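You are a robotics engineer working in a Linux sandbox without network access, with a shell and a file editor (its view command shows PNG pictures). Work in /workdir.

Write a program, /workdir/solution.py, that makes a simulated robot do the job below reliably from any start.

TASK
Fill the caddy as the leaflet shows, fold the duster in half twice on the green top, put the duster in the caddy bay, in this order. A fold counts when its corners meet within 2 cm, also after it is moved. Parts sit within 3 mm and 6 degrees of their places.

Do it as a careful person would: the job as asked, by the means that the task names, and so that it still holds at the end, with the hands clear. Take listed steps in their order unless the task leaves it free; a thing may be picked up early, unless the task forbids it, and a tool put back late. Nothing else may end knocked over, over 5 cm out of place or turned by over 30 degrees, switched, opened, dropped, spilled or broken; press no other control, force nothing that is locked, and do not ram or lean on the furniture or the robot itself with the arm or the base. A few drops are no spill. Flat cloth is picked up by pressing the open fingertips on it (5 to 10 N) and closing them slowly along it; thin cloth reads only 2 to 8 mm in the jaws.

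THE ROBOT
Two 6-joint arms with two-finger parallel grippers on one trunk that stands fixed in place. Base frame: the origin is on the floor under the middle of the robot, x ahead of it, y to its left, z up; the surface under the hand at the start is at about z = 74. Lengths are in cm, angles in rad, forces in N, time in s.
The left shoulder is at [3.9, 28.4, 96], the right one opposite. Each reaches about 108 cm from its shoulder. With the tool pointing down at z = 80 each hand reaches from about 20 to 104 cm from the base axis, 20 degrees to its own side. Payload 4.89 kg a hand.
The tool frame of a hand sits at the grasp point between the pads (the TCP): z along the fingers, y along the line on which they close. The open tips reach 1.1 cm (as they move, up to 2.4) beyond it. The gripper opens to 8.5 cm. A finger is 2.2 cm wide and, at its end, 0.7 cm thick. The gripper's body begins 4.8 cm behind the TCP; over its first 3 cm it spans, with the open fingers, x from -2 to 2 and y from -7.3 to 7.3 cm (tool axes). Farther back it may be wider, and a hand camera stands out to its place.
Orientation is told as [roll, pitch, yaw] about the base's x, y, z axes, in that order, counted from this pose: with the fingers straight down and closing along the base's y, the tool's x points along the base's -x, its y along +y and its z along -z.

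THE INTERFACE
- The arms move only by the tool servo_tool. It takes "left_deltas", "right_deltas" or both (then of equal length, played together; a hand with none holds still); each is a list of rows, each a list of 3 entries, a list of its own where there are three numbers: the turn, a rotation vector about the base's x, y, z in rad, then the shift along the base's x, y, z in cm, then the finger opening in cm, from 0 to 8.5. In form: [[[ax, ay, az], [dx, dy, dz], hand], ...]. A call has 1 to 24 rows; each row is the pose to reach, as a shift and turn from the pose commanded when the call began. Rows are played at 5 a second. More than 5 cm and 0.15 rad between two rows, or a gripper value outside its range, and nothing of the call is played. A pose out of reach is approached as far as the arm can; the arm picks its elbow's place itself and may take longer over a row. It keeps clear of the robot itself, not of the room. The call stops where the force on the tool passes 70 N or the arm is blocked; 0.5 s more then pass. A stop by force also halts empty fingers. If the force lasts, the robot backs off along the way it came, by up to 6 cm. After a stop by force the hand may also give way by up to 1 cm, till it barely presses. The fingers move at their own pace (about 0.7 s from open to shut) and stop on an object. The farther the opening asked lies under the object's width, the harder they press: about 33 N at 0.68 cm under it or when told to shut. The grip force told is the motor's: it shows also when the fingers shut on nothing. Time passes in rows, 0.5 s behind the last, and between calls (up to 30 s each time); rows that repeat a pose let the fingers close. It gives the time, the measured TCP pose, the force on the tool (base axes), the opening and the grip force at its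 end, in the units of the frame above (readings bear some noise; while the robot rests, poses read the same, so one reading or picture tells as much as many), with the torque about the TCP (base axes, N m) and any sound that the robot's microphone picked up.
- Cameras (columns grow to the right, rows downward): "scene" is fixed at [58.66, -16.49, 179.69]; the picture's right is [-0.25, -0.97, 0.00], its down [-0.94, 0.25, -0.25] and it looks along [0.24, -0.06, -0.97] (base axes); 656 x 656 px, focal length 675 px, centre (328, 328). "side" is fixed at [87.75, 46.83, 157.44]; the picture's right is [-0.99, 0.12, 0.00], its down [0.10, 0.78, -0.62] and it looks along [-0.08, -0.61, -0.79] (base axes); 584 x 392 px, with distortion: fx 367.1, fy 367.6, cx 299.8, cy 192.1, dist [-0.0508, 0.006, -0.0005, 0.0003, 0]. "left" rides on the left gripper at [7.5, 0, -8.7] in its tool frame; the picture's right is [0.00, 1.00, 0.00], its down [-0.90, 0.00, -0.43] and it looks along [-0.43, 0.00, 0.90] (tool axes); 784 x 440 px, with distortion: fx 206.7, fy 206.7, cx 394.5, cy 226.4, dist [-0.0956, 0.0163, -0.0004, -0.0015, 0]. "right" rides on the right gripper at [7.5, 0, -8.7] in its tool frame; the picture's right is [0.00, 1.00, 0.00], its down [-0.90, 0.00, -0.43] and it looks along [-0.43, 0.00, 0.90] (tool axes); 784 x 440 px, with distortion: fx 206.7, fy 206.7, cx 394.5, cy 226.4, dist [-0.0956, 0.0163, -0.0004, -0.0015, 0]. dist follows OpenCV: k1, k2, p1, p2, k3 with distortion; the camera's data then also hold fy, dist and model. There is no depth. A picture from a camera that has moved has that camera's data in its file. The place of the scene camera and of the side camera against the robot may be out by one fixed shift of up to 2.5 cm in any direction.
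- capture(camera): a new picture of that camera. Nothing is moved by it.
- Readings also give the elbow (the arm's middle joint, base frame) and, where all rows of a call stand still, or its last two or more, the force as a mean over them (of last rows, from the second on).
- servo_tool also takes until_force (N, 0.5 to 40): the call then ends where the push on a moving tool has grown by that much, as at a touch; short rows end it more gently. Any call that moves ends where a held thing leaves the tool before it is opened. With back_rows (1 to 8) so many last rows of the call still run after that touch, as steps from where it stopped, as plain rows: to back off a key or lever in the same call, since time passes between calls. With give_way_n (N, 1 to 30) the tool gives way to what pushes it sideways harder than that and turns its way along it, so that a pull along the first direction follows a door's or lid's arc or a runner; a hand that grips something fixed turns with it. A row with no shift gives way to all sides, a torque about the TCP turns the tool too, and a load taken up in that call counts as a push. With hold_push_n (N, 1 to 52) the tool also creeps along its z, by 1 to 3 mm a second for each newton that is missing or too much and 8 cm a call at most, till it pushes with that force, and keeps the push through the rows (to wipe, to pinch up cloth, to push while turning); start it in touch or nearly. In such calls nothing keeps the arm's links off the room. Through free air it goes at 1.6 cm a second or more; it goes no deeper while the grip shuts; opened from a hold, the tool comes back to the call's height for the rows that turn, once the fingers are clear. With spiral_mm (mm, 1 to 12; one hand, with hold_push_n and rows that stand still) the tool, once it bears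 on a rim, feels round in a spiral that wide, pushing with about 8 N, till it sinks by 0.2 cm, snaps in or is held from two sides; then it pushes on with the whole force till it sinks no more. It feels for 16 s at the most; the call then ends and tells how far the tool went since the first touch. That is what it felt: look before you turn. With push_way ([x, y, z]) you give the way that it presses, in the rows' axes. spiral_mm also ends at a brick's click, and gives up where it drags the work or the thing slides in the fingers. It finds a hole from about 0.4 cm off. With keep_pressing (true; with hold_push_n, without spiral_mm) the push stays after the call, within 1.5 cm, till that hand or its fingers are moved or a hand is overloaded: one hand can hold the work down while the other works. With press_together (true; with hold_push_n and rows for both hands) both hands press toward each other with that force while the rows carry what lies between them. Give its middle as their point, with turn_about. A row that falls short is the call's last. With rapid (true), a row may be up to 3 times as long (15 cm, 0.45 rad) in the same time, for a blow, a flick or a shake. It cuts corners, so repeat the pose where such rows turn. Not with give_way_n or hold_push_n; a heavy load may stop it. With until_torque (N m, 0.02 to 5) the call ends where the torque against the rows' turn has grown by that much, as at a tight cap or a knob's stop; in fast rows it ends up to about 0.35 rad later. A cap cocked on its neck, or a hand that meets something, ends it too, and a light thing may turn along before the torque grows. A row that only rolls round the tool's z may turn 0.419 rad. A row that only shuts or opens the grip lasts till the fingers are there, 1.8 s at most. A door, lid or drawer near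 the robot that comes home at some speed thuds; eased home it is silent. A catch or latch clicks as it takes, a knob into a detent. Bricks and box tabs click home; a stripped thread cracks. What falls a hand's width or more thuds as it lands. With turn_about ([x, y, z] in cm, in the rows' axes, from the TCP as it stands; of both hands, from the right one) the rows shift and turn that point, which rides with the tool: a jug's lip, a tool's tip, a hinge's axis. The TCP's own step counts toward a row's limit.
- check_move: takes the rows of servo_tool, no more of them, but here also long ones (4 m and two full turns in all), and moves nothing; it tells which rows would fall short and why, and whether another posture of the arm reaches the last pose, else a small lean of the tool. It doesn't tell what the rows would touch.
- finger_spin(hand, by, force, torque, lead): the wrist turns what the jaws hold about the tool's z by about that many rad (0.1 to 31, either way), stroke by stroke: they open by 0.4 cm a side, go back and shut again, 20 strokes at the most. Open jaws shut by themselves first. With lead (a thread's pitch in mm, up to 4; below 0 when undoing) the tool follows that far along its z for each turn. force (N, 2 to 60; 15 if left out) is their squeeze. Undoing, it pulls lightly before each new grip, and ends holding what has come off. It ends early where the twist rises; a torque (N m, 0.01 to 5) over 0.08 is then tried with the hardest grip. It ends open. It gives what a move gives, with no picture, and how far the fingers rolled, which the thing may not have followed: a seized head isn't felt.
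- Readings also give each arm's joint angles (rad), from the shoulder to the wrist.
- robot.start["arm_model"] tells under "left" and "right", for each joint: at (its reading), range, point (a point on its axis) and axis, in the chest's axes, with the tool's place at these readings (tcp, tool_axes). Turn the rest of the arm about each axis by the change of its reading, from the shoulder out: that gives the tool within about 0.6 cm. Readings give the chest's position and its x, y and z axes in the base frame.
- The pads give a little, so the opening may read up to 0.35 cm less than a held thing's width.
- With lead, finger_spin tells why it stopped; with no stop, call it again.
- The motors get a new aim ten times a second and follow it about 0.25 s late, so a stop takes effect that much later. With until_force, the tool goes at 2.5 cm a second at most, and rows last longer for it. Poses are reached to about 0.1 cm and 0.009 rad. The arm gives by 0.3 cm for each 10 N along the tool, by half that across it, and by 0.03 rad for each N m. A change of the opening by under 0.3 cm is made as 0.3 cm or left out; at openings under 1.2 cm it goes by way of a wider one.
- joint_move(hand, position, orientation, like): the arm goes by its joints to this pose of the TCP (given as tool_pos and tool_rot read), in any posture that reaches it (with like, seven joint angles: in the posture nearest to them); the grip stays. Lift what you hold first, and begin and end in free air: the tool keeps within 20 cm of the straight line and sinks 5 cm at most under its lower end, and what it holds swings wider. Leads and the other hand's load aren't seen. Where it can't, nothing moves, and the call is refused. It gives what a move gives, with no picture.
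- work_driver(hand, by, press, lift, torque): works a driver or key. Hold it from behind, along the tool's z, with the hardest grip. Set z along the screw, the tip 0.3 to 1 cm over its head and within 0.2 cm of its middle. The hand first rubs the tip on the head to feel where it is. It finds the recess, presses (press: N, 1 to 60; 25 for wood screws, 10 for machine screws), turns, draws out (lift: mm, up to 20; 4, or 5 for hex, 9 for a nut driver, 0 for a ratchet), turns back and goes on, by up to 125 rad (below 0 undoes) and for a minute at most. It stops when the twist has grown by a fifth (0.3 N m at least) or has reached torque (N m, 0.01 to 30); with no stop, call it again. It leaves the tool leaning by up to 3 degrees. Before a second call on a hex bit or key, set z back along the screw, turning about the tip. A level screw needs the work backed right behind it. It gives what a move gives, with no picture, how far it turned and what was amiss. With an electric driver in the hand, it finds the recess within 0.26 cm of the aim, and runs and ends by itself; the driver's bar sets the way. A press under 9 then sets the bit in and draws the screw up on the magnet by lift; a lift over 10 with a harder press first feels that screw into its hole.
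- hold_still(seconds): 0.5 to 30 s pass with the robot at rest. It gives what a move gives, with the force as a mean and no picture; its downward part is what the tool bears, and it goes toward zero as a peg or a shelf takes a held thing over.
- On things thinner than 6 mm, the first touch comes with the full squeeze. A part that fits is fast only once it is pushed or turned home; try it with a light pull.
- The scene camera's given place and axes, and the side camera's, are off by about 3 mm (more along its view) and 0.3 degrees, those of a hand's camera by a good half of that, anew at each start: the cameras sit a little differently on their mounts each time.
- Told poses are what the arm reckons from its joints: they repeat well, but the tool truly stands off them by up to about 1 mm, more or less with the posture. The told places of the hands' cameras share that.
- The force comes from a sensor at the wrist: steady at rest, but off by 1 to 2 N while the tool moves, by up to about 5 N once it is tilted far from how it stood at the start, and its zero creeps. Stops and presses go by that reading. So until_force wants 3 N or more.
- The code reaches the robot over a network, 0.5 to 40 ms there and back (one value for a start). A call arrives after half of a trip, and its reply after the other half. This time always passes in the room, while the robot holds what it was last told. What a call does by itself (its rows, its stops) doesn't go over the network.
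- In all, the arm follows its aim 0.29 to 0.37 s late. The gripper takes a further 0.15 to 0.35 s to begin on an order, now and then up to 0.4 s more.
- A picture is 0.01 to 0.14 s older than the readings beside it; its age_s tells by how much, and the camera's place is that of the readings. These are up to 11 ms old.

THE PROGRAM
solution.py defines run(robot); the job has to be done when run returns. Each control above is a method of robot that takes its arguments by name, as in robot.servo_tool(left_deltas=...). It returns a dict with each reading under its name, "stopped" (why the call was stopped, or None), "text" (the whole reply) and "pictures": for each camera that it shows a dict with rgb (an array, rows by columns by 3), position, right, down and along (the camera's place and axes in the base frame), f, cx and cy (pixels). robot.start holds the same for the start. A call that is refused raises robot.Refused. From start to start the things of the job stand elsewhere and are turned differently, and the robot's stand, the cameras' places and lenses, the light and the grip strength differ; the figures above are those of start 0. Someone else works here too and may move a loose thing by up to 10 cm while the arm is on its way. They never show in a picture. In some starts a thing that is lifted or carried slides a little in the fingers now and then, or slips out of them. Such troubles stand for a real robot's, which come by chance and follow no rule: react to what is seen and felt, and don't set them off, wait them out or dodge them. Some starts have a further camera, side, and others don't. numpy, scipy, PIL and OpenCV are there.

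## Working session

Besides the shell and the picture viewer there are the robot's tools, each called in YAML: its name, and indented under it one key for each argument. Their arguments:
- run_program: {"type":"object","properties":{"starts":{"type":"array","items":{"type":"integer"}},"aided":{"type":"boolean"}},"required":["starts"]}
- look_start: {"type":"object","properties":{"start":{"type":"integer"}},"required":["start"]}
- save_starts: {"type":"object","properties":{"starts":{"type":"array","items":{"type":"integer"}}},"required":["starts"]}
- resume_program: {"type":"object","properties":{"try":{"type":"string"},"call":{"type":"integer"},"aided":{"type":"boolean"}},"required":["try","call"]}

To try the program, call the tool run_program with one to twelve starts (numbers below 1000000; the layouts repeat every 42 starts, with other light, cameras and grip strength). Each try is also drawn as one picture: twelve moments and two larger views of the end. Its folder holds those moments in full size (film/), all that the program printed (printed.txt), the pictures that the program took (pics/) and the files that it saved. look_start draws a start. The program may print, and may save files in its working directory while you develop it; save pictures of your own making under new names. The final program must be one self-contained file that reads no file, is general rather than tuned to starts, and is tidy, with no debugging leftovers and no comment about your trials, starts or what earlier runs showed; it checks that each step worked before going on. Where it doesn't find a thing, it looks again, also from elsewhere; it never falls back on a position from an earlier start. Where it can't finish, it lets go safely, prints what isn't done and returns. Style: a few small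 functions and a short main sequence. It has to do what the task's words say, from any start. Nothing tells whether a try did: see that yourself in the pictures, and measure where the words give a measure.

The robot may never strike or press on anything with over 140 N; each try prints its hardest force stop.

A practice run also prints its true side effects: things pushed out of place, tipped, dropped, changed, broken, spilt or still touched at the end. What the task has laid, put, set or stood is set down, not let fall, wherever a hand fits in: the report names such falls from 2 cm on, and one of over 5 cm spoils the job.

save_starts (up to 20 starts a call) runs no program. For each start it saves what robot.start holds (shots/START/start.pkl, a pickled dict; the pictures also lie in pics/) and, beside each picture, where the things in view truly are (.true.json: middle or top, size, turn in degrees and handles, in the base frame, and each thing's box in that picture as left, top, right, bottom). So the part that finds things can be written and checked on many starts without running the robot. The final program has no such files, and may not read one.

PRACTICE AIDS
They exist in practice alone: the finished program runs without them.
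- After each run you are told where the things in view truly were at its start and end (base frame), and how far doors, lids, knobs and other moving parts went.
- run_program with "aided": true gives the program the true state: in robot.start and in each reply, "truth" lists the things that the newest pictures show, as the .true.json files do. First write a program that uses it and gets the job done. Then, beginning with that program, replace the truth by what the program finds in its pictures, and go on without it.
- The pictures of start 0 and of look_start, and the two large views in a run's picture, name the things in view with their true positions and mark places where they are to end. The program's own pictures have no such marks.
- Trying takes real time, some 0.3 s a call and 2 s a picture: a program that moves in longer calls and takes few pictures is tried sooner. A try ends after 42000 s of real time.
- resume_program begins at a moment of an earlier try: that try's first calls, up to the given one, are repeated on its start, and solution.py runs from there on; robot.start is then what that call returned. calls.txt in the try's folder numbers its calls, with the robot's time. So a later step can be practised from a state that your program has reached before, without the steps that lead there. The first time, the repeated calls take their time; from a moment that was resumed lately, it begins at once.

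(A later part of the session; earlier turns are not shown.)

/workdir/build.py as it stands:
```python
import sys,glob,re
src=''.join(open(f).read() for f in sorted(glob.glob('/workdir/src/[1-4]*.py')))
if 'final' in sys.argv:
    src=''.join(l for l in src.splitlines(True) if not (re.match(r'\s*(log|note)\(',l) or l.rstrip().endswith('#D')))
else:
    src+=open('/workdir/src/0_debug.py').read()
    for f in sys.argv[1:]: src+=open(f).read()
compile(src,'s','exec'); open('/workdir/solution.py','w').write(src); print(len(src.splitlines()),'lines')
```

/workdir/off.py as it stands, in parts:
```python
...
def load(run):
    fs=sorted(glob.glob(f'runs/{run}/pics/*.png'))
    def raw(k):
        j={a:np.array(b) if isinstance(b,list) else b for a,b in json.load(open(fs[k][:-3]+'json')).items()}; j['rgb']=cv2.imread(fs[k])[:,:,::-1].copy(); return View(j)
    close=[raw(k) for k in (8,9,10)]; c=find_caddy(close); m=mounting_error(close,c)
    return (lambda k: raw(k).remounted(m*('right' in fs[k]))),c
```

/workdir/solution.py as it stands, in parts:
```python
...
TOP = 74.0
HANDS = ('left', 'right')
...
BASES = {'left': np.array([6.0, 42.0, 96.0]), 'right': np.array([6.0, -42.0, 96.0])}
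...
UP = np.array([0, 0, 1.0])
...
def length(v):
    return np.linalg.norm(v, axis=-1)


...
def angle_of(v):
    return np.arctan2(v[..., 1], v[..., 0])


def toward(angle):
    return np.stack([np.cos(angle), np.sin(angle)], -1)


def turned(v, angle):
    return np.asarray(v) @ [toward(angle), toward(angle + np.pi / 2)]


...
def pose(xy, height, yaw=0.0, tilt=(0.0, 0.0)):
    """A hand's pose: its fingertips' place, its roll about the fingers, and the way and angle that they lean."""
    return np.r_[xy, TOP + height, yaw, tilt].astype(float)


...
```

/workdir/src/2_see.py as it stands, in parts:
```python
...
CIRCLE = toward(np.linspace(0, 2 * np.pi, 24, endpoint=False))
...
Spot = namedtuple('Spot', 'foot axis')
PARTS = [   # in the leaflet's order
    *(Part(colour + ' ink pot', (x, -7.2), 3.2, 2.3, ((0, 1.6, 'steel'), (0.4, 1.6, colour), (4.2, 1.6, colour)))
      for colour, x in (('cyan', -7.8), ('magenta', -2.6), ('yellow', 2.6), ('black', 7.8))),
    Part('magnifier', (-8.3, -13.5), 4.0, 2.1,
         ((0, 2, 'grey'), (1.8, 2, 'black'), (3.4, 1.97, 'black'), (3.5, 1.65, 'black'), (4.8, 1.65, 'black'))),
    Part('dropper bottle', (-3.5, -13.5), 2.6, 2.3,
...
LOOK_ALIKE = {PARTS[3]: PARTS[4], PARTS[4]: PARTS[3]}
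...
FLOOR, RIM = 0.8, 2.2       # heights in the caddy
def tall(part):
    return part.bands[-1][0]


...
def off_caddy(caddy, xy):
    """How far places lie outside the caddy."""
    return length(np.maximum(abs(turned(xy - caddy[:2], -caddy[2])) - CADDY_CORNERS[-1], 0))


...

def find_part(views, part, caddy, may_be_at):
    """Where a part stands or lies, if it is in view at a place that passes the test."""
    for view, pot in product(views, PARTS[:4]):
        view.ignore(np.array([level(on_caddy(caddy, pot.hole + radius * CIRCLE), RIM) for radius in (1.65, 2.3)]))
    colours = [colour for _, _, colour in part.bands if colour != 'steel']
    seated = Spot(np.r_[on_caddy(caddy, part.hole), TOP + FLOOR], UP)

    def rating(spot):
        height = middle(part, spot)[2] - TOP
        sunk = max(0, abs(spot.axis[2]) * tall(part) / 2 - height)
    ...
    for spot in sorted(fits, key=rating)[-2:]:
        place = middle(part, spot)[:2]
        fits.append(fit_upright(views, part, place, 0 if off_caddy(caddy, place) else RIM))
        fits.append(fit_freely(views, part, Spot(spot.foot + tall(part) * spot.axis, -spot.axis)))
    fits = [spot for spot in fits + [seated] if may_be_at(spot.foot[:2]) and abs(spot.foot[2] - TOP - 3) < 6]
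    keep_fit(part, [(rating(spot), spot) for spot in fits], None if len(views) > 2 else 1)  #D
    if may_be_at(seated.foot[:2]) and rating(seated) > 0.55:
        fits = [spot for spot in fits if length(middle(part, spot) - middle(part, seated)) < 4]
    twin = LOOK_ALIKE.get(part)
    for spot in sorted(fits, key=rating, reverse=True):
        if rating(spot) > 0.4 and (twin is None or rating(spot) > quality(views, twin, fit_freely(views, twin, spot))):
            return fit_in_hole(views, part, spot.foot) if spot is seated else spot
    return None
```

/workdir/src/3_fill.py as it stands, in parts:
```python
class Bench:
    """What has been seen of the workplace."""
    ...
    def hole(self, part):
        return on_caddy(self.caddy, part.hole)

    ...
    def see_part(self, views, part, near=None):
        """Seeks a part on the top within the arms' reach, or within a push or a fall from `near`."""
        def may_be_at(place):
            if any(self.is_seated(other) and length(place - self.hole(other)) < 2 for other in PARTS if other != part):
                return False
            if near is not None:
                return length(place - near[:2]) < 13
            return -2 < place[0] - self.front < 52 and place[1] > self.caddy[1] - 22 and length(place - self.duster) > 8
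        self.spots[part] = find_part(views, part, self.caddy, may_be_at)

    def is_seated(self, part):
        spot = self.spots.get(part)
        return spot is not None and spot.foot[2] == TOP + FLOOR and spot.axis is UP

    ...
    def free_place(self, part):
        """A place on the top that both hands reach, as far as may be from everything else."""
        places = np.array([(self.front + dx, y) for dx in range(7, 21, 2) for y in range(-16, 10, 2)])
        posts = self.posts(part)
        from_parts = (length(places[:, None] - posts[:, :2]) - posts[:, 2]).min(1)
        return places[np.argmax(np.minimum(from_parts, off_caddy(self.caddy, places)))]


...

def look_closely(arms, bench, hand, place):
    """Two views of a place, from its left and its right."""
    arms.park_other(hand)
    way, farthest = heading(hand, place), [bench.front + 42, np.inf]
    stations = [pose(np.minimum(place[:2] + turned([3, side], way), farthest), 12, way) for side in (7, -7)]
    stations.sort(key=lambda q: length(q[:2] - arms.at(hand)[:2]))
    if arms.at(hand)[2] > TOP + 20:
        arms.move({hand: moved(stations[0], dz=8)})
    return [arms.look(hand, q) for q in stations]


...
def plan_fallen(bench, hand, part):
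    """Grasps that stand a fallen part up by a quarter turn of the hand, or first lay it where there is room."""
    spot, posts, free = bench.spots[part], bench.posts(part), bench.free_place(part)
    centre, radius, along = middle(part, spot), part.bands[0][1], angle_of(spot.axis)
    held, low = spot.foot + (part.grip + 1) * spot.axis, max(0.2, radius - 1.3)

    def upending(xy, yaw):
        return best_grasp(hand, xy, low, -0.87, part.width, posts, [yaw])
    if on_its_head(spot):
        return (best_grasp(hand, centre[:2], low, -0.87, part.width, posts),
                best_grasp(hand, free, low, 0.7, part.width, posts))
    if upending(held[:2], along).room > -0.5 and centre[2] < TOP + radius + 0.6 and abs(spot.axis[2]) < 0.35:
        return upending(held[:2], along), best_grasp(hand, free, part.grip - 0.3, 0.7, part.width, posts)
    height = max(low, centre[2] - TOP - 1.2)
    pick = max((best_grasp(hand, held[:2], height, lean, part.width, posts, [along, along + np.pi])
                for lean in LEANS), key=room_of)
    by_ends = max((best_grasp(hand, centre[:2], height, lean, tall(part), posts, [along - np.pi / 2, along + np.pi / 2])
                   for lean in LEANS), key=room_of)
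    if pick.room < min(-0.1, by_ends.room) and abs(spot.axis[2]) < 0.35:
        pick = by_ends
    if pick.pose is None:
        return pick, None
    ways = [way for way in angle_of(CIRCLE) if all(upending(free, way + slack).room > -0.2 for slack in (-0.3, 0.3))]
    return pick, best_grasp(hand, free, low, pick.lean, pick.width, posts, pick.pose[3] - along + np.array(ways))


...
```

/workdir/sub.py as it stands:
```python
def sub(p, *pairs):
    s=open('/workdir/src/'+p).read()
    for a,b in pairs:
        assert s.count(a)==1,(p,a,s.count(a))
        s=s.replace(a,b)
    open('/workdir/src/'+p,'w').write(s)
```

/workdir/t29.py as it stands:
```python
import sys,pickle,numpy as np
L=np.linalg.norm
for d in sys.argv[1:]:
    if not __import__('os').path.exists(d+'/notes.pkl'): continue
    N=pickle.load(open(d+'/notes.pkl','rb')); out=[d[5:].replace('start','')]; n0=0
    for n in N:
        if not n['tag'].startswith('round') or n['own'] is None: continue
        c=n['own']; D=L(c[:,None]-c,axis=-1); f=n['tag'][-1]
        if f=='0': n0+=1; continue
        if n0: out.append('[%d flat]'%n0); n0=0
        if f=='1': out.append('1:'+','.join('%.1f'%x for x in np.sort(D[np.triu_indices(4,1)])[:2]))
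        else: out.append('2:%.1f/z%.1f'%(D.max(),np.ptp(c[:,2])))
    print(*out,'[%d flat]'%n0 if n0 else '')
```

```bash
cd /workdir && python - <<'E'
from sub import sub
sub('2_see.py',
('''def find_part(views, part, caddy, may_be_at):
    """Where a part stands or lies, if it is in view at a place that passes the test."""''','''def find_part(views, part, caddy, may_be_at, twin):
    """Where a part stands or lies, if it is in view at a place that passes the test, and fits better than its twin."""'''),
("    twin = LOOK_ALIKE.get(part)\n",""))
sub('3_fill.py',
("        self.spots[part] = find_part(views, part, self.caddy, may_be_at)\n","""        twin = LOOK_ALIKE.get(part)
        self.spots[part] = find_part(views, part, self.caddy, may_be_at, None if self.is_seated(twin) else twin)
"""),
("    ways = [way for way in angle_of(CIRCLE) if all(upending(free, way + slack).room > -0.2 for slack in (-0.3, 0.3))]",
 "    ways = [way for way in angle_of(CIRCLE) if all(upending(free, way + off).room > -0.2 for off in (-0.3, 0, 0.3))]"),
('''def look_closely(arms, bench, hand, place):
    """Two views of a place, from its left and its right."""''','''def look_closely(arms, bench, hand, place, back):
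    """Two views of a place, from its left and its right, and so far back from above it."""'''),
("turned([3, side], way)","turned([3 - back, side], way)"),
("look_closely(arms, bench, hand, place)\n","look_closely(arms, bench, hand, place, attempt // 3 % 3 * 4)\n"))
E
python build.py final; awk 'length>120{print FILENAME": "FNR}' solution.py; cat > t32.py <<'E'
import numpy as np, collections
from solution import *
rng=np.random.default_rng(1); n=collections.Counter()
for k in range(300):
    b=Bench(); b.front=rng.choice([51,56,61]); b.caddy=np.array([b.front+rng.uniform(15,30),rng.uniform(-63,-28),rng.uniform(0,7)]); b.duster=np.array([b.front+rng.uniform(14,27),b.caddy[1]+rng.uniform(62,76)])
    i=rng.integers(9); part=PARTS[i]; taken=[]
    for j,p in enumerate(PARTS):
        if j<i: b.spots[p]=Spot(np.r_[b.hole(p),TOP+FLOOR],UP); continue
        while True:
            xy=np.array([b.front+rng.uniform(4,42),b.caddy[1]+rng.uniform(10,56)])
            if length(xy-b.duster)>14 and off_caddy(b.caddy,xy)>3 and all(length(xy-t)>5 for t in taken): break
        taken.append(xy); b.spots[p]=Spot(np.r_[xy,TOP],UP)
    xy=taken[0]; a=rng.uniform(0,7); seq=''
    for it in range(4):
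        ax=np.r_[toward(a),0]; b.spots[part]=Spot(np.r_[xy,TOP+part.bands[0][1]]-ax*tall(part)/2,ax)
        far={h:length(xy-BASES[h][:2]) for h in HANDS}; hand='right' if far['right']<max(far['left'],86) else 'left'
        pick,aside=plan_fallen(b,hand,part)
        kind='P' if pick.pose is None else 'A' if aside.pose is None else 'u' if pick.lean<0 else 'l'
        seq+=kind
        if kind!='l': break
        a+=aside.pose[3]-pick.pose[3]+rng.normal(0,.12); xy=b.free_place(part)-toward(a)*0.8+rng.normal(0,.5,2)
    n[seq]+=1
    if seq[-1]!='u' and n[seq]<3: print(seq,hand,part.name,b.front,xy.round(),b.free_place(part))
print(n)
E
python t32.py
```

```text
1160 lines
llll right dabber 61 [ 67. -16.] [ 68 -16]
P right black ink pot 61 [103. -11.] [68 -2]
A left dropper bottle 61 [98.  5.] [ 80 -10]
A left yellow ink pot 61 [90.  0.] [ 80 -16]
Counter({'u': 143, 'lu': 134, 'llu': 18, 'A': 3, 'llll': 1, 'P': 1})
```

```bash
cd /workdir && python - <<'E'
from sub import sub
sub('3_fill.py',
('''    ways = [way for way in angle_of(CIRCLE) if all(upending(free, way + off).room > -0.2 for off in (-0.3, 0, 0.3))]
''','''    rooms = minimum_filter1d([upending(free, way).room for way in angle_of(CIRCLE)], 5, mode='wrap')
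    ways = angle_of(CIRCLE)[rooms >= min(rooms.max(), -0.2)]
'''),
("pick.pose[3] - along + np.array(ways))","pick.pose[3] - along + ways)"),
('''        posts = self.posts(part)
        from_parts''','''        places = places[np.all([length(places - BASES[hand][:2]) < 86 for hand in HANDS], 0)]
        posts = self.posts(part)
        from_parts'''))
E
python build.py final; python t32.py; python build.py
```

```text
1162 lines
P right black ink pot 61 [103. -11.] [68 -2]
Counter({'lu': 150, 'u': 125, 'llu': 24, 'P': 1})
1207 lines
```

run_program:
  starts: [32,37,39]
  aided: true

```text
start 32: the program ran to its end; ended at 1183 s after 547 calls; force stops 0; side effects: none; picture: runs/064_start32/film.png
truly, at the start (base frame, cm): caddy middle [66.1, -52.5, 75.1], turned -8.0 degrees; cyan ink pot middle [86.5, -27.9, 76.1], turned -136.0 degrees; magenta ink pot middle [80.4, -8.5, 76.1], turned 17.0 degrees; yellow ink pot middle [78.2, -28.6, 76.1], turned 129.0 degrees; black ink pot middle [89.3, -14.8, 76.1], turned -94.0 degrees; stand magnifier middle [71.8, -3.4, 76.4], turned 83.0 degrees; dropper bottle middle [65.4, -12.7, 77.5], turned -49.0 degrees; small dabber middle [82.4, -14.6, 76.6], turned -23.0 degrees; round proof stamp middle [70.2, -26.2, 76.5], turned -107.0 degrees; marking crayon middle [90.8, -5.3, 76.3], turned 148.0 degrees; duster middle [66.2, 17.8, 76.0], its own corners [[69.3, 18.7, 74.1], [75.3, 16.8, 74.2], [57.3, 19.4, 74.1], [60.6, 26.1, 74.1]], 24% lying open; green top top [87.0, -15.0, 74.0], turned -90.0 degrees; caddy bay top [66.9, -46.5, 74.8], turned -8.0 degrees
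truly, at the end (base frame, cm): caddy middle [66.5, -52.5, 75.1], turned -8.0 degrees; cyan ink pot middle [57.8, -58.5, 76.9], turned -169.0 degrees; magenta ink pot middle [62.9, -59.3, 76.9], turned 38.0 degrees; yellow ink pot middle [68.0, -59.9, 76.9], turned 161.0 degrees; black ink pot middle [73.1, -60.7, 76.9], turned -75.0 degrees; stand magnifier middle [56.4, -64.6, 77.2], turned 24.0 degrees; dropper bottle middle [61.0, -65.3, 78.3], turned -89.0 degrees; small dabber middle [64.8, -65.8, 77.4], turned -56.0 degrees; round proof stamp middle [72.8, -67.0, 77.3], turned -140.0 degrees; marking crayon middle [68.4, -66.3, 77.1], turned 120.0 degrees; duster middle [67.1, -45.1, 75.2], its own corners [[61.3, -37.6, 75.4], [61.1, -37.7, 75.2], [60.6, -37.7, 75.0], [61.0, -37.5, 74.9]], 27% lying open; green top top [87.0, -15.0, 74.0], turned -90.0 degrees; caddy bay top [67.4, -46.4, 74.8], turned -8.0 degrees

start 37: the program ran to its end; ended at 1402 s after 727 calls; force stops 0; side effects: none; picture: runs/064_start37/film.png
truly, at the start (base frame, cm): caddy middle [72.7, -56.6, 75.1], turned -87.0 degrees; cyan ink pot middle [56.1, -24.4, 76.1], turned 140.0 degrees; magenta ink pot middle [80.7, -22.2, 76.1], turned 134.0 degrees; yellow ink pot middle [76.4, -34.0, 76.1], turned 46.0 degrees; black ink pot middle [68.5, -17.5, 76.1], turned 50.0 degrees; stand magnifier middle [68.5, -28.7, 76.4], turned -177.0 degrees; dropper bottle middle [91.4, -32.9, 77.5], turned -84.0 degrees; small dabber middle [82.5, -33.4, 76.6], turned -75.0 degrees; round proof stamp middle [92.7, -24.6, 76.5], turned 166.0 degrees; marking crayon middle [79.1, -27.3, 76.3], turned 157.0 degrees; duster middle [78.0, 6.8, 76.2], its own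 corners [[80.4, 7.5, 74.1], [86.6, 4.2, 75.7], [69.5, 7.2, 74.5], [75.7, 17.9, 74.1]], 22% lying open; green top top [87.0, -20.0, 74.0], turned -90.0 degrees; caddy bay top [78.8, -56.4, 74.8], turned -87.0 degrees
truly, at the end (base frame, cm): caddy middle [72.7, -56.6, 75.1], turned -87.0 degrees; cyan ink pot middle [65.1, -49.2, 76.9], turned 176.0 degrees; magenta ink pot middle [65.4, -54.3, 76.9], turned 75.0 degrees; yellow ink pot middle [65.7, -59.6, 76.9], turned 69.0 degrees; black ink pot middle [65.9, -64.7, 76.9], turned -7.0 degrees; stand magnifier middle [58.9, -48.9, 77.2], turned 161.0 degrees; dropper bottle middle [59.1, -53.7, 78.3], turned 93.0 degrees; small dabber middle [59.2, -57.5, 77.4], turned -173.0 degrees; round proof stamp middle [59.6, -65.6, 77.3], turned 127.0 degrees; marking crayon middle [59.5, -61.1, 77.1], turned 63.0 degrees; duster middle [78.3, -55.0, 75.1], its own corners [[71.4, -48.8, 75.3], [70.9, -48.4, 75.0], [70.6, -49.1, 75.0], [70.7, -48.7, 74.9]], 27% lying open; green top top [87.0, -20.0, 74.0], turned -90.0 degrees; caddy bay top [78.8, -56.4, 74.8], turned -87.0 degrees

start 39: the program ran to its end; ended at 928 s after 480 calls; force stops 1, the hardest at 88 N; side effects: none; picture: runs/064_start39/film.png
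truly, at the start (base frame, cm): caddy middle [77.0, -27.8, 75.1], turned -106.0 degrees; cyan ink pot middle [58.6, 8.4, 76.1], turned 0.0 degrees; magenta ink pot middle [64.8, 7.6, 76.1], turned 127.0 degrees; yellow ink pot middle [67.4, -2.1, 76.1], turned 128.0 degrees; black ink pot middle [89.6, 4.8, 76.1], turned 84.0 degrees; stand magnifier middle [77.0, 24.1, 76.4], turned -19.0 degrees; dropper bottle middle [80.4, -4.0, 77.5], turned -175.0 degrees; small dabber middle [77.5, 5.1, 76.6], turned 41.0 degrees; round proof stamp middle [83.3, 3.7, 76.5], turned -33.0 degrees; marking crayon middle [86.5, 13.3, 76.3], turned -77.0 degrees; duster middle [77.8, 41.0, 75.9], its own corners [[82.4, 38.0, 74.1], [84.1, 34.1, 75.9], [71.2, 47.5, 74.1], [81.8, 50.4, 74.1]], 25% lying open; green top top [87.0, 10.0, 74.0], turned -90.0 degrees; caddy bay top [82.9, -29.5, 74.8], turned -106.0 degrees
truly, at the end (base frame, cm): caddy middle [77.1, -27.9, 75.1], turned -107.0 degrees; cyan ink pot middle [72.5, -18.4, 76.9], turned -10.0 degrees; magenta ink pot middle [71.0, -23.3, 76.9], turned 131.0 degrees; yellow ink pot middle [69.5, -28.3, 76.9], turned 140.0 degrees; black ink pot middle [68.0, -33.2, 76.9], turned 103.0 degrees; stand magnifier middle [66.6, -16.1, 77.2], turned -46.0 degrees; dropper bottle middle [65.3, -20.7, 78.3], turned -101.0 degrees; small dabber middle [64.1, -24.4, 77.4], turned 75.0 degrees; round proof stamp middle [61.7, -32.1, 77.3], turned -68.0 degrees; marking crayon middle [63.1, -27.8, 77.1], turned -24.0 degrees; duster middle [81.6, -30.0, 75.1], its own corners [[73.1, -34.8, 74.9], [73.4, -35.3, 75.0], [73.3, -35.5, 75.1], [73.9, -34.8, 75.6]], 27% lying open; green top top [87.0, 10.0, 74.0], turned -90.0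 degrees; caddy bay top [82.9, -29.7, 74.8], turned -107.0 degrees
```

```bash
cd /workdir; python t29.py runs/064_*; for s in 32 37 39; do echo == $s; sed '/FILLED/q' runs/064_start$s/log.txt | grep -v "^  fit \| far \|caddy?\|bearings" | cut -c1-130 | sed 's/, /,/g'| head -16; sed '1,/FILLED/d' runs/064_start$s/log.txt | grep -i "force\|blocked" | cut -c1-130; done
```

```text
064_32 [8 flat] 1:0.2,0.6 1:0.2,0.4 2:0.8/z0.6 2:0.8/z0.6 2:0.8/z0.5 2:0.8/z0.5 
064_37 [9 flat] 1:0.2,0.5 1:0.2,0.4 2:0.7/z0.5 2:0.6/z0.4 2:0.9/z0.5 2:0.9/z0.4 
064_39 [5 flat] 1:0.3,0.3 1:0.3,0.4 2:0.8/z0.5 2:0.8/z0.5 2:0.8/z0.4 2:1.1/z0.7 
== 32
 38.6
   spiral [0.51,0.1,-0.51]
FILLED 366.8
== 37
 37.4
   stopped in row 3 (right hand): the held thing left the tool; the comma
  fit! 23 yellow ink pot near 0.74 [76.76,-36.22,75.91] [0.11,-0.99,-0.1] err [-0.0,0.2,0.09] 90
  fit! 25 yellow ink pot near 0.79 [76.8,-36.3,75.67] [0.1,-0.99,-0.12] err [0.02,0.13,-0.18] 90
   right pick 0.66 [77.07,-38.8,75.14,-1.47,-0.09,0.87] -0.87 3.2 aside [58.67,-5.75,76.71,0.39,0.65,0.27]
   stopped in row 5 (right hand): the held thing left the tool; the comma
  fit! 44 dropper bottle near 0 None None err None 90
  fit! 50 dropper bottle near 0.99 [89.58,-26.46,75.68] [-0.46,0.88,-0.14] err [-0.04,0.1,-0.12] 90
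   right pick -0.47 [88.41,-24.25,75.04,2.06,0.41,-0.77] -0.87 2.6 aside [58.7,-15.85,76.71,0.23,0.68,0.16]
  fit! 57 dropper bottle near 1.03 [98.1,-59.01,73.45] [0.07,0.07,1.0] err [0.54,0.12,-0.56] 0
   right pick 1.09 [98.52,-58.79,75.94,-0.06,0.17,-0.01] 0.17 2.6 aside [58.25,-15.96,76.49,0.23,0.17,0.04]
  fit! 64 dropper bottle near 1.26 [99.23,-58.81,76.2] True err [1.03,0.29,2.2] 0
   grip 1.89
  fit! 66 dropper bottle near 1.22 [99.71,-58.36,76.2] True err [1.31,0.14,2.2] 0
   grip 1.92
  fit! 68 dropper bottle near 1.13 [98.57,-57.99,73.98] [0.03,0.02,1.0] err [0.29,0.19,-0.02] 0
== 39
   stopped in row 8 (right hand): the force on the tool passed its limit 
   stopped in row 3 (right hand): the held thing left the tool; the comma
 62.8
   spiral [0.02,-0.02,-0.0]
  fit! 61 stamp near 0.96 [61.9,-32.11,74.8] True err [0.2,-0.01,0.0] 0
FILLED 361.0
```

```bash
cd /workdir && sed -n '/fit! 50 /,/FILLED/p' runs/064_start37/log.txt | cut -c1-100 | sed 's/, /,/g;s/ near//' | head -32; head -7 runs/064_start39/log.txt | cut -c1-140; sed -n '9,18p' runs/064_start39/calls.txt | tr '\n' ';'; python - <<'E'
import cv2,glob,json,numpy as np
fs=sorted(glob.glob('/workdir/runs/064_start39/pics/*.png'))
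for k in (7,8,9,10): print(fs[k][-13:],np.round(json.load(open(fs[k][:-3]+'json'))['position'],1))
a=cv2.resize(cv2.imread(fs[2]),(440,440)); b=np.vstack([cv2.resize(cv2.imread(fs[k]),(392,220)) for k in (7,8)])
cv2.imwrite('/workdir/v/m.png',np.hstack([a,b]))
E
```

```text
  fit! 50 dropper bottle 0.99 [89.58,-26.46,75.68] [-0.46,0.88,-0.14] err [-0.04,0.1,-0.1
   right pick -0.47 [88.41,-24.25,75.04,2.06,0.41,-0.77] -0.87 2.6 aside [58.7,-15.85,76.71,
  fit 52 dropper bottle 1.15 [58.5,-15.93,74.0] True err [0.1,-0.03,0.0] 0
   caddy? [84.66,-56.21,1.61] -0.12 64123.0
   caddy? [84.63,-56.19,1.6] -0.12 64124.0
   caddy? [84.62,-56.19,1.6] -0.12 64318.0
  fit! 57 dropper bottle 1.03 [98.1,-59.01,73.45] [0.07,0.07,1.0] err [0.54,0.12,-0.56] 0
   right pick 1.09 [98.52,-58.79,75.94,-0.06,0.17,-0.01] 0.17 2.6 aside [58.25,-15.96,76.49,
  fit 59 dropper bottle 1.3 [57.73,-16.07,74.0] True err [0.13,0.03,0.0] 0
   caddy? [84.58,-56.16,1.6] -0.2 62746.0
   caddy? [84.6,-56.14,1.6] -0.2 62766.0
   caddy? [84.6,-56.19,1.6] -0.2 62761.0
  fit! 64 dropper bottle 1.26 [99.23,-58.81,76.2] True err [1.03,0.29,2.2] 0
   grip 1.89
  fit! 66 dropper bottle 1.22 [99.71,-58.36,76.2] True err [1.31,0.14,2.2] 0
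   grip 1.92
  fit! 68 dropper bottle 1.13 [98.57,-57.99,73.98] [0.03,0.02,1.0] err [0.29,0.19,-0.02] 
   right pick 1.08 [98.86,-57.9,76.47,0.04,0.17,0.01] 0.17 2.6 aside [58.25,-15.96,76.49,0.2
   stopped in row 11 (right hand): the held thing left the tool; the comm
  fit! 70 dropper bottle 0 None None err None 90
  fit! 74 dropper bottle far 0.8 [82.56,-37.66,75.81] [0.99,-0.1,-0.12] err [0.02,-0.01,0.09] 
  fit! 76 dropper bottle 0.93 [82.58,-37.63,75.51] [0.99,-0.11,-0.06] err [0.05,-0.0,-0.0
   right pick 1.11 [85.85,-37.98,74.2,-0.11,0.0,-0.0] 0.0 2.6 aside [58.08,-16.0,74.2,0.26,
  fit! 78 dropper bottle 0.93 [54.87,-16.72,75.58] [0.97,0.25,-0.08] err [0.15,0.05,-0.0]
  fit! 80 dropper bottle 0.93 [54.88,-16.79,75.58] [0.96,0.26,-0.06] err [0.15,0.04,0.06]
   right pick 0.85 [57.32,-16.12,75.04,0.27,-0.84,-0.23] -0.87 2.6 aside [58.7,-15.85,76.71,
  fit 82 dropper bottle 1.29 [58.45,-15.89,74.0] True err [0.15,0.01,0.0] 0
  fit 85 dropper bottle 1.04 [59.19,-53.78,74.8] True err [0.09,-0.08,0.0] 0
  fit 87 dabber 0.78 [81.67,-34.17,74.0] True err [-0.03,0.03,0.0] 0
   spiral [-0.05,-0.07,-0.35]
  fit 90 dabber 0.82 [59.29,-57.54,74.8] True err [0.19,-0.04,-0.0] 0
  fit 92 crayon 0.89 [79.08,-27.23,74.0] True err [-0.02,0.07,0.0] 0
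   stopped in row 8 (right hand): the force on the tool passed its limit 
   stopped in row 3 (right hand): the held thing left the tool; the comma
   caddy? [134.32, -57.23, 4.55] 0.47 2468.0
bearings 51.34 51.09 [77.05, -27.83, -1.85] [-0.0, 0.05, -0.08, 0.07, 0.06, -0.0]
  fit 16 cyan ink pot far 0.82 [58.61, 8.37, 74.0] True err [0.01, -0.03, 0.0] 0
  fit 16 magenta ink pot far 0.8 [64.96, 7.49, 74.0] True err [0.16, -0.11, 0.0] 0
  fit 16 yellow ink pot far 0.59 [67.55, -2.25, 74.0] True err [0.15, -0.15, 0.0] 0
9 16.7 s servo_tool;10 16.7 s capture;11 20.4 s servo_tool;12 20.4 s capture;13 22.6 s servo_tool;14 22.6 s capture;15 23.8 s servo_tool;16 23.8 s capture;17 28.0 s servo_tool;18 31.5 s servo_tool;012_right.png [ 73.9 -59.4 113. ]
015_right.png [ 96.5 -74.3  93.1]
017_right.png [ 93.8 -71.   90.1]
019_right.png [ 93.4 -70.   89.4]
```

View /workdir/v/m.png

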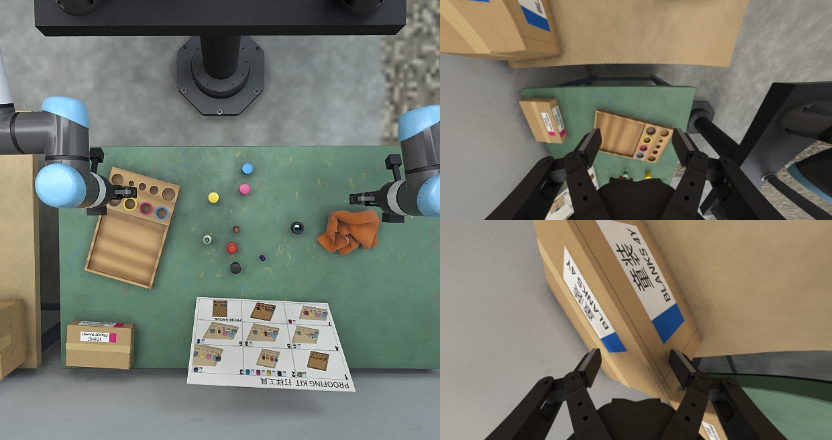

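```bash
cd /workdir && wc -l src/*.py && cat src/2_see.py
```

```text
   21 src/0_debug.py
  186 src/1_arms.py
  290 src/2_see.py
  244 src/3_fill.py
  466 src/4_duster.py
 1207 total

# ---------------------------------------------------------------- seeing

# Brightness, red over green and blue over green (logarithms, less the green top's), and how far the ratios stray.
COLOURS = {
    'cyan': (-0.3, -1.0, 0.46, 0.25), 'magenta': (-0.2, 1.25, 0.7, 0.17), 'yellow': (-0.05, 0.34, -1.1, 0.2),
    'black': (-0.9, 0.15, 0.14, 0.08), 'grey': (-0.1, 0.13, 0.12, 0.05), 'white': (0.2, 0.19, 0.09, 0.05),
    'green': (-0.7, -0.58, -0.3, 0.15), 'brown': (-0.8, 0.53, -0.11, 0.07), 'purple': (-0.7, 0.43, 0.7, 0.12),
    'red': (-0.5, 1.2, 0.06, 0.14), 'orange': (-0.3, 0.76, -0.34, 0.11), 'wood': (-0.1, 0.44, -0.16, 0.07),
    'steel': (-0.6, 0.0, 0.0, 0.08)}
LAYER = {colour: k + 1 for k, colour in enumerate(COLOURS)}
CLEAR_ROWS = 248    # the fingers hide the rest of a hand camera's picture
CIRCLE = toward(np.linspace(0, 2 * np.pi, 24, endpoint=False))


class View:
    """A hand camera's picture, freed of distortion and sorted by colour."""

    def __init__(self, picture):
        self.lens = np.array([[picture['f'], 0, picture['cx']], [0, picture['fy'], picture['cy']], [0, 0, 1]])
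        self.place = picture['position']
        self.axes = np.array([picture['right'], picture['down'], picture['along']])
        rgb = cv2.undistort(picture['rgb'], self.lens, np.asarray(picture['dist']))[:CLEAR_ROWS]
        light = np.log(cv2.GaussianBlur(rgb.astype(np.float32), (0, 0), 0.7) + 12)
        shade = light @ np.float32([[1 / 3, 1, 0], [1 / 3, -1, -1], [1 / 3, 0, 1]])
        greenish = (shade[..., 1] < -0.12) & (shade[..., 2] < 0.03)
        self.shade = shade - np.median(shade[greenish] if greenish.any() else shade[0], 0)
        self.likeness = np.float32([np.zeros(rgb.shape[:2])] + [self.like(colour) for colour in COLOURS])
        self.likeness[LAYER['wood']] = self.like_any(['wood', 'orange'])    # the duster may cover it
        mirrored_top = np.minimum(self.like_any(['steel']), 0.2)
        self.likeness[LAYER['steel']] = np.maximum(mirrored_top, self.like_any(['grey', 'white']))

    def away_from(self, colour):
        *shade, stray = COLOURS[colour]
        return length((self.shade - np.float32(shade)) / np.float32([0.3, stray, stray]))

    def like(self, colour):
        """From -1 to 1: how much each pixel looks like a colour rather than like the top or anything else."""
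        shade, weights = np.float32(COLOURS[colour][:3]), np.float32([0.15, 1, 1])
        share = self.shade @ (weights ** 2 * shade) / np.sum((weights * shade) ** 2)
        limit = np.minimum(3, self.away_from('wood')) if colour == 'brown' else 3
        return np.clip(np.minimum(limit - self.away_from(colour), 4 * share - 2), -1, 1)

    def like_any(self, colours):
        return self.likeness[[LAYER[colour] for colour in colours]].max(0)

    def remounted(self, error):
        """The view with its camera shifted and turned in its own axes."""
        view = copy(self)
        view.place = self.place + error[:3] @ self.axes
        view.axes = Rot.from_rotvec(error[3:]).as_matrix() @ self.axes
        return view

    def pixels(self, points):
        seen = (points - self.place) @ self.axes.T @ self.lens.T
        return seen[..., :2] / np.maximum(seen[..., 2:], 1.0)

    def shows(self, points):
        """Whether all the points are well inside the picture."""
        pixels = self.pixels(points)
        return np.all((pixels > 4) & (pixels < np.subtract(self.shade.shape[1::-1], 5)))

    def points(self, pixels, height):
        rays = np.c_[pixels, np.ones(len(pixels))] @ np.linalg.inv(self.lens).T @ self.axes
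        return self.place + rays * (TOP + height - self.place[2]) / np.minimum(rays[:, 2:], -0.01)

    def patches(self, colours, height):
        """The places of part-sized patches of these colours, supposing that they are at this height."""
        _, _, stats, middles = cv2.connectedComponentsWithStats(np.uint8(self.like_any(colours) > 0))
        places, sizes = self.points(middles[1:], height), stats[1:, cv2.CC_STAT_AREA]
        areas = sizes * ((places - self.place) @ self.axes[2] / self.lens[0, 0]) ** 2
        return places[(sizes > 8) & (areas > 1.5) & (areas < 90) & (length(places - self.place) < 65)]

    def outline(self, likeness, height):
        """The border of the largest patch: points 0.25 apart, anticlockwise from above. None if it is small."""
        mask = cv2.resize(likeness, None, fx=2, fy=2) > 0
        borders = cv2.findContours(mask.astype(np.uint8), cv2.RETR_EXTERNAL, cv2.CHAIN_APPROX_NONE)[0]
        if max(map(cv2.contourArea, borders), default=0) < 4000:
            return None
        border = self.points(max(borders, key=cv2.contourArea)[:, 0] / 2 - 0.25, height)[:, :2]
        border = gaussian_filter1d(border, 2, axis=0, mode='wrap')[::1 if area_of(border) > 0 else -1]
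        along = np.r_[0, np.cumsum(length(np.diff(border, axis=0)))]
        return np.stack([np.interp(np.arange(0, along[-1], 0.25), along, values) for values in border.T], 1)

    def duster(self, height=0.2):
        redder_than_wood = 6 * (self.shade[..., 1] - 0.57)
        return self.outline(np.minimum(self.likeness[LAYER['orange']], redder_than_wood), height)

    def ignore(self, ring):
        """Makes the pixels between two rows of points count for no colour and against none."""
        mask = np.zeros(self.shade.shape[:2], np.uint8)
        cv2.fillPoly(mask, np.int32(self.pixels(ring) * 16), 1, cv2.LINE_8, 4)
        self.likeness[:, mask > 0] = 0

    def match(self, pieces):
        """Paints convex pieces, (points, colour), over the picture; gives their summed likeness and their area."""
        drawn = [(self.pixels(points), colour) for points, colour in pieces]
        extent = np.vstack([uv for uv, _ in drawn])
        (u0, v0), (u1, v1) = np.clip([extent.min(0), extent.max(0) + 2], 0, self.shade.shape[1::-1]).astype(int)
        layers = np.zeros((1, v1 - v0, u1 - u0), np.uint8)
        if not layers.size:
            return np.zeros(2)
        for uv, colour in drawn:
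            cv2.fillConvexPoly(layers[0], cv2.convexHull(np.int32((uv - [u0, v0]) * 16)), LAYER[colour], cv2.LINE_8, 4)
        return np.array([np.take_along_axis(self.likeness[:, v0:v1, u0:u1], layers, 0).sum(), np.count_nonzero(layers)])


def area_of(outline):
    return cross2(outline, np.roll(outline, -1, 0)).sum() / 2


def best_near(score, start, steps):
    """The numbers near `start` that score highest."""
    shift = np.zeros(len(start))
    for size in (1, 0.3):
        options = dict(initial_simplex=np.vstack([shift, shift + size * np.eye(len(start))]), xatol=0.02, fatol=np.inf)
        shift = minimize(lambda p: -score(start + p * steps), shift, method='Nelder-Mead', options=options).x
    return start + shift * steps


def front_edge(view):
    """How far ahead the green top begins."""
    border = view.outline(0.09 - length(view.shade[..., 1:]), 0)
    x = border[abs(border[:, 1] - view.place[1]) < 14, 0]
    return np.median(x[x < np.percentile(x, 5) + 1])


# ---------------------------------------------------------------- the caddy and its parts

# hole: in the caddy's axes; width: in the jaws; grip: the fingertips' height over its foot;
# bands: (height, radius, colour) from the foot up
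Part = namedtuple('Part', 'name hole width grip bands')
Spot = namedtuple('Spot', 'foot axis')

PARTS = [   # in the leaflet's order
    *(Part(colour + ' ink pot', (x, -7.2), 3.2, 2.3, ((0, 1.6, 'steel'), (0.4, 1.6, colour), (4.2, 1.6, colour)))
      for colour, x in (('cyan', -7.8), ('magenta', -2.6), ('yellow', 2.6), ('black', 7.8))),
    Part('magnifier', (-8.3, -13.5), 4.0, 2.1,
         ((0, 2, 'grey'), (1.8, 2, 'black'), (3.4, 1.97, 'black'), (3.5, 1.65, 'black'), (4.8, 1.65, 'black'))),
    Part('dropper bottle', (-3.5, -13.5), 2.6, 2.3,
         ((0, 1.3, 'white'), (1.6, 1.3, 'green'), (3.3, 1.3, 'white'), (4, 1.3, 'white'), (4.6, 0.78, 'green'),
          (6, 0.78, 'green'), (7, 0.3, 'green'))),
    Part('dabber', (0.3, -13.5), 1.7, 2.6,
         tuple((z, r, 'brown') for z, r in ((0, 1.1), (1.4, 1.1), (1.5, 0.65), (3.9, 0.65), (4, 0.85), (5.2, 0.85)))),
    Part('crayon', (3.9, -13.5), 1.6, 2.1, tuple((z, r, 'purple') for z, r in ((0, 0.78), (3.6, 0.78), (4.6, 0.3)))),
    Part('stamp', (8.4, -13.5), 2.5, 2.6,
         tuple((z, r, 'red') for z, r in ((0, 1.8), (1.5, 1.8), (1.6, 0.75), (3.4, 0.75), (3.5, 1.25), (5, 1.25))))]
LOOK_ALIKE = {PARTS[3]: PARTS[4], PARTS[4]: PARTS[3]}
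CADDY_CORNERS = [(x, y) for x in (-11, 11) for y in (-17, 17)]
CADDY_WALLS = [*product(np.linspace(-10.6, 10.6, 30), (-16.6, -4.4, 16.6)),
               *product((-10.6, 10.6), np.linspace(-16.6, 16.6, 46))]
BAY, BAY_SIDE = (0, 6.1), 20.2
FLOOR, RIM = 0.8, 2.2       # heights in the caddy


def tall(part):
    return part.bands[-1][0]


def middle(part, spot):
    return spot.foot + spot.axis * tall(part) / 2


def stands(spot):
    return spot.axis[2] > 0.96


def on_its_head(spot):
    return spot.axis[2] < -0.9


def on_caddy(caddy, xy):
    """A place given in the caddy's own axes; the caddy is (x, y, turn)."""
    return caddy[:2] + turned(xy, caddy[2])


def off_caddy(caddy, xy):
    """How far places lie outside the caddy."""
    return length(np.maximum(abs(turned(xy - caddy[:2], -caddy[2])) - CADDY_CORNERS[-1], 0))


def level(xy, height):
    return np.c_[xy, np.full(len(xy), TOP + height)]


def match_caddy(views, caddy):
    pieces = [(np.vstack([level(on_caddy(caddy, CADDY_CORNERS), height) for height in (0, RIM)]), 'wood')]
    for pot in PARTS[:4]:
        for radius, colour in ((2.2, pot.bands[1][2]), (1.65, 'wood')):
            pieces.append((level(on_caddy(caddy, pot.hole + radius * CIRCLE), RIM), colour))
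    return sum(view.match(pieces) for view in views)


def find_caddy(views, last=None):
    """The caddy, sought where it was and round every patch that may be one of its rings. None if it isn't in view."""
    def score(caddy):
        return match_caddy(views, caddy)[0]
    rings = [np.r_[place[:2] - turned(pot.hole, turn), turn] for view in views for pot in PARTS[:3]
             for place in view.patches([pot.bands[1][2]], RIM) for turn in angle_of(CIRCLE)]
    guesses = [guess + [0, 0, turn] for guess in sorted(rings, key=score)[-2:] for turn in (0, np.pi)]
    fits = [best_near(score, guess, [0.6, 0.6, 0.04]) for guess in [last, *guesses] if guess is not None]
    if not fits:
        return None
    caddy = max(fits, key=score)
    likeness, area = match_caddy(views, caddy)
    log('   caddy?', caddy, likeness / max(area, 1), area) if likeness < 0.3 * area or area < 8000 else None
    needed = 0.4 if last is None else 0.2   # later on, its parts hide much of it
    return caddy if area > 5000 and likeness > needed * area else None


def mounting_error(views, caddy):
    """The camera's shift and turn that make views from different sides agree about the caddy."""
    usual = np.repeat([0.15, 0.003], 3)

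    def score(p):
        return match_caddy([view.remounted(p[:6]) for view in views], p[6:])[0] - 5 * np.sum((p[:6] / usual) ** 2)
    return best_near(score, np.r_[np.zeros(6), caddy], np.r_[usual, 0.15, 0.15, 0.005])[:6]


def match_part(views, part, spot, grow=0.0):
    across = unit(np.cross(spot.axis, [0.6, 0.7, 0.1]))
    ring = CIRCLE @ [across, np.cross(spot.axis, across)]
    ends = grow * np.linspace(-1, 1, len(part.bands))
    hidden = RIM - FLOOR if spot.foot[2] == TOP + FLOOR else 0
    rims = [spot.foot + (max(z, hidden) + end) * spot.axis + (radius + grow) * ring
            for (z, radius, _), end in zip(part.bands, ends)]
    pieces = [(np.vstack(rims[k:k + 2]), band[2]) for k, band in enumerate(part.bands[:-1])]
    centre = middle(part, spot)
    return sum(view.match(pieces if (view.place - centre) @ spot.axis > 0 else pieces[::-1]) for view in views)


def quality(views, part, spot):
    """Near 1 where the part's colours fill its outline, up to its top, and end there."""
    (inner, _), (outer, area) = (match_part(views, part, spot, grow) for grow in (0, 0.7))
    top, top_area = match_part(views, part._replace(bands=part.bands[-2:]), spot)
    return (2 * inner - outer) / (area + 100) + min(0, top / (top_area + 1) + (0.7 if on_its_head(spot) else 0.1))


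def fit_upright(views, part, xy, height):
    def spot(p):
        return Spot(np.r_[p, TOP + height], UP)
    return spot(best_near(lambda p: match_part(views, part, spot(p))[0], xy, [0.5, 0.5]))


def fit_freely(views, part, guess):
    sideways = np.linalg.svd([guess.axis])[2][1:]

    def spot(p):
        axis = unit(guess.axis + p[3:] @ sideways)
        return Spot(p[:3] - axis * tall(part) / 2, axis)
    start = np.r_[middle(part, guess), 0, 0]
    return spot(best_near(lambda p: match_part(views, part, spot(p))[0], start, [0.5, 0.5, 1, 0.3, 0.3]))


def fit_in_hole(views, part, foot):
    """A part whose foot is in its hole: upright, unless it is clearly wedged aslant."""
    slope = best_near(lambda p: match_part(views, part, Spot(foot, unit(np.r_[p, 1])))[0], np.zeros(2), [0.1, 0.1])
    log('   aslant', np.degrees(slope)) if length(slope) > 0.09 else None
    return Spot(foot, unit(np.r_[slope, 1]) if length(slope) > 0.11 else UP)


def find_part(views, part, caddy, may_be_at, twin):
    """Where a part stands or lies, if it is in view at a place that passes the test, and fits better than its twin."""
    for view, pot in product(views, PARTS[:4]):
        view.ignore(np.array([level(on_caddy(caddy, pot.hole + radius * CIRCLE), RIM) for radius in (1.65, 2.3)]))
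    colours = [colour for _, _, colour in part.bands if colour != 'steel']
    seated = Spot(np.r_[on_caddy(caddy, part.hole), TOP + FLOOR], UP)

    def rating(spot):
        height = middle(part, spot)[2] - TOP
        sunk = max(0, abs(spot.axis[2]) * tall(part) / 2 - height)
        lies = abs(spot.axis[2]) < 0.2 and abs(height - part.bands[0][1]) < 0.4 and off_caddy(caddy, spot.foot[:2]) > 0
        return quality(views, part, spot) + 0.08 * (spot.axis is UP or lies) + 0.07 * (spot is seated) - 0.1 * sunk
    fits = []
    for height, axes in ((2.5, [UP, -UP]), (part.bands[0][1], np.c_[CIRCLE, np.zeros(24)][::2])):
        guesses = [max((Spot(place - axis * tall(part) / 2, axis) for axis in axes), key=rating)
                   for view in views for place in view.patches(colours, height) if may_be_at(place[:2])]
        fits += [fit_freely(views, part, guess) for guess in sorted(guesses, key=rating)[-4:]]
    for spot in sorted(fits, key=rating)[-2:]:
        place = middle(part, spot)[:2]
        fits.append(fit_upright(views, part, place, 0 if off_caddy(caddy, place) else RIM))
        fits.append(fit_freely(views, part, Spot(spot.foot + tall(part) * spot.axis, -spot.axis)))
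    fits = [spot for spot in fits + [seated] if may_be_at(spot.foot[:2]) and abs(spot.foot[2] - TOP - 3) < 6]
    keep_fit(part, [(rating(spot), spot) for spot in fits], None if len(views) > 2 else 1)  #D
    if may_be_at(seated.foot[:2]) and rating(seated) > 0.55:
        fits = [spot for spot in fits if length(middle(part, spot) - middle(part, seated)) < 4]
    for spot in sorted(fits, key=rating, reverse=True):
        if rating(spot) > 0.4 and (twin is None or rating(spot) > quality(views, twin, fit_freely(views, twin, spot))):
            return fit_in_hole(views, part, spot.foot) if spot is seated else spot
    return None
```

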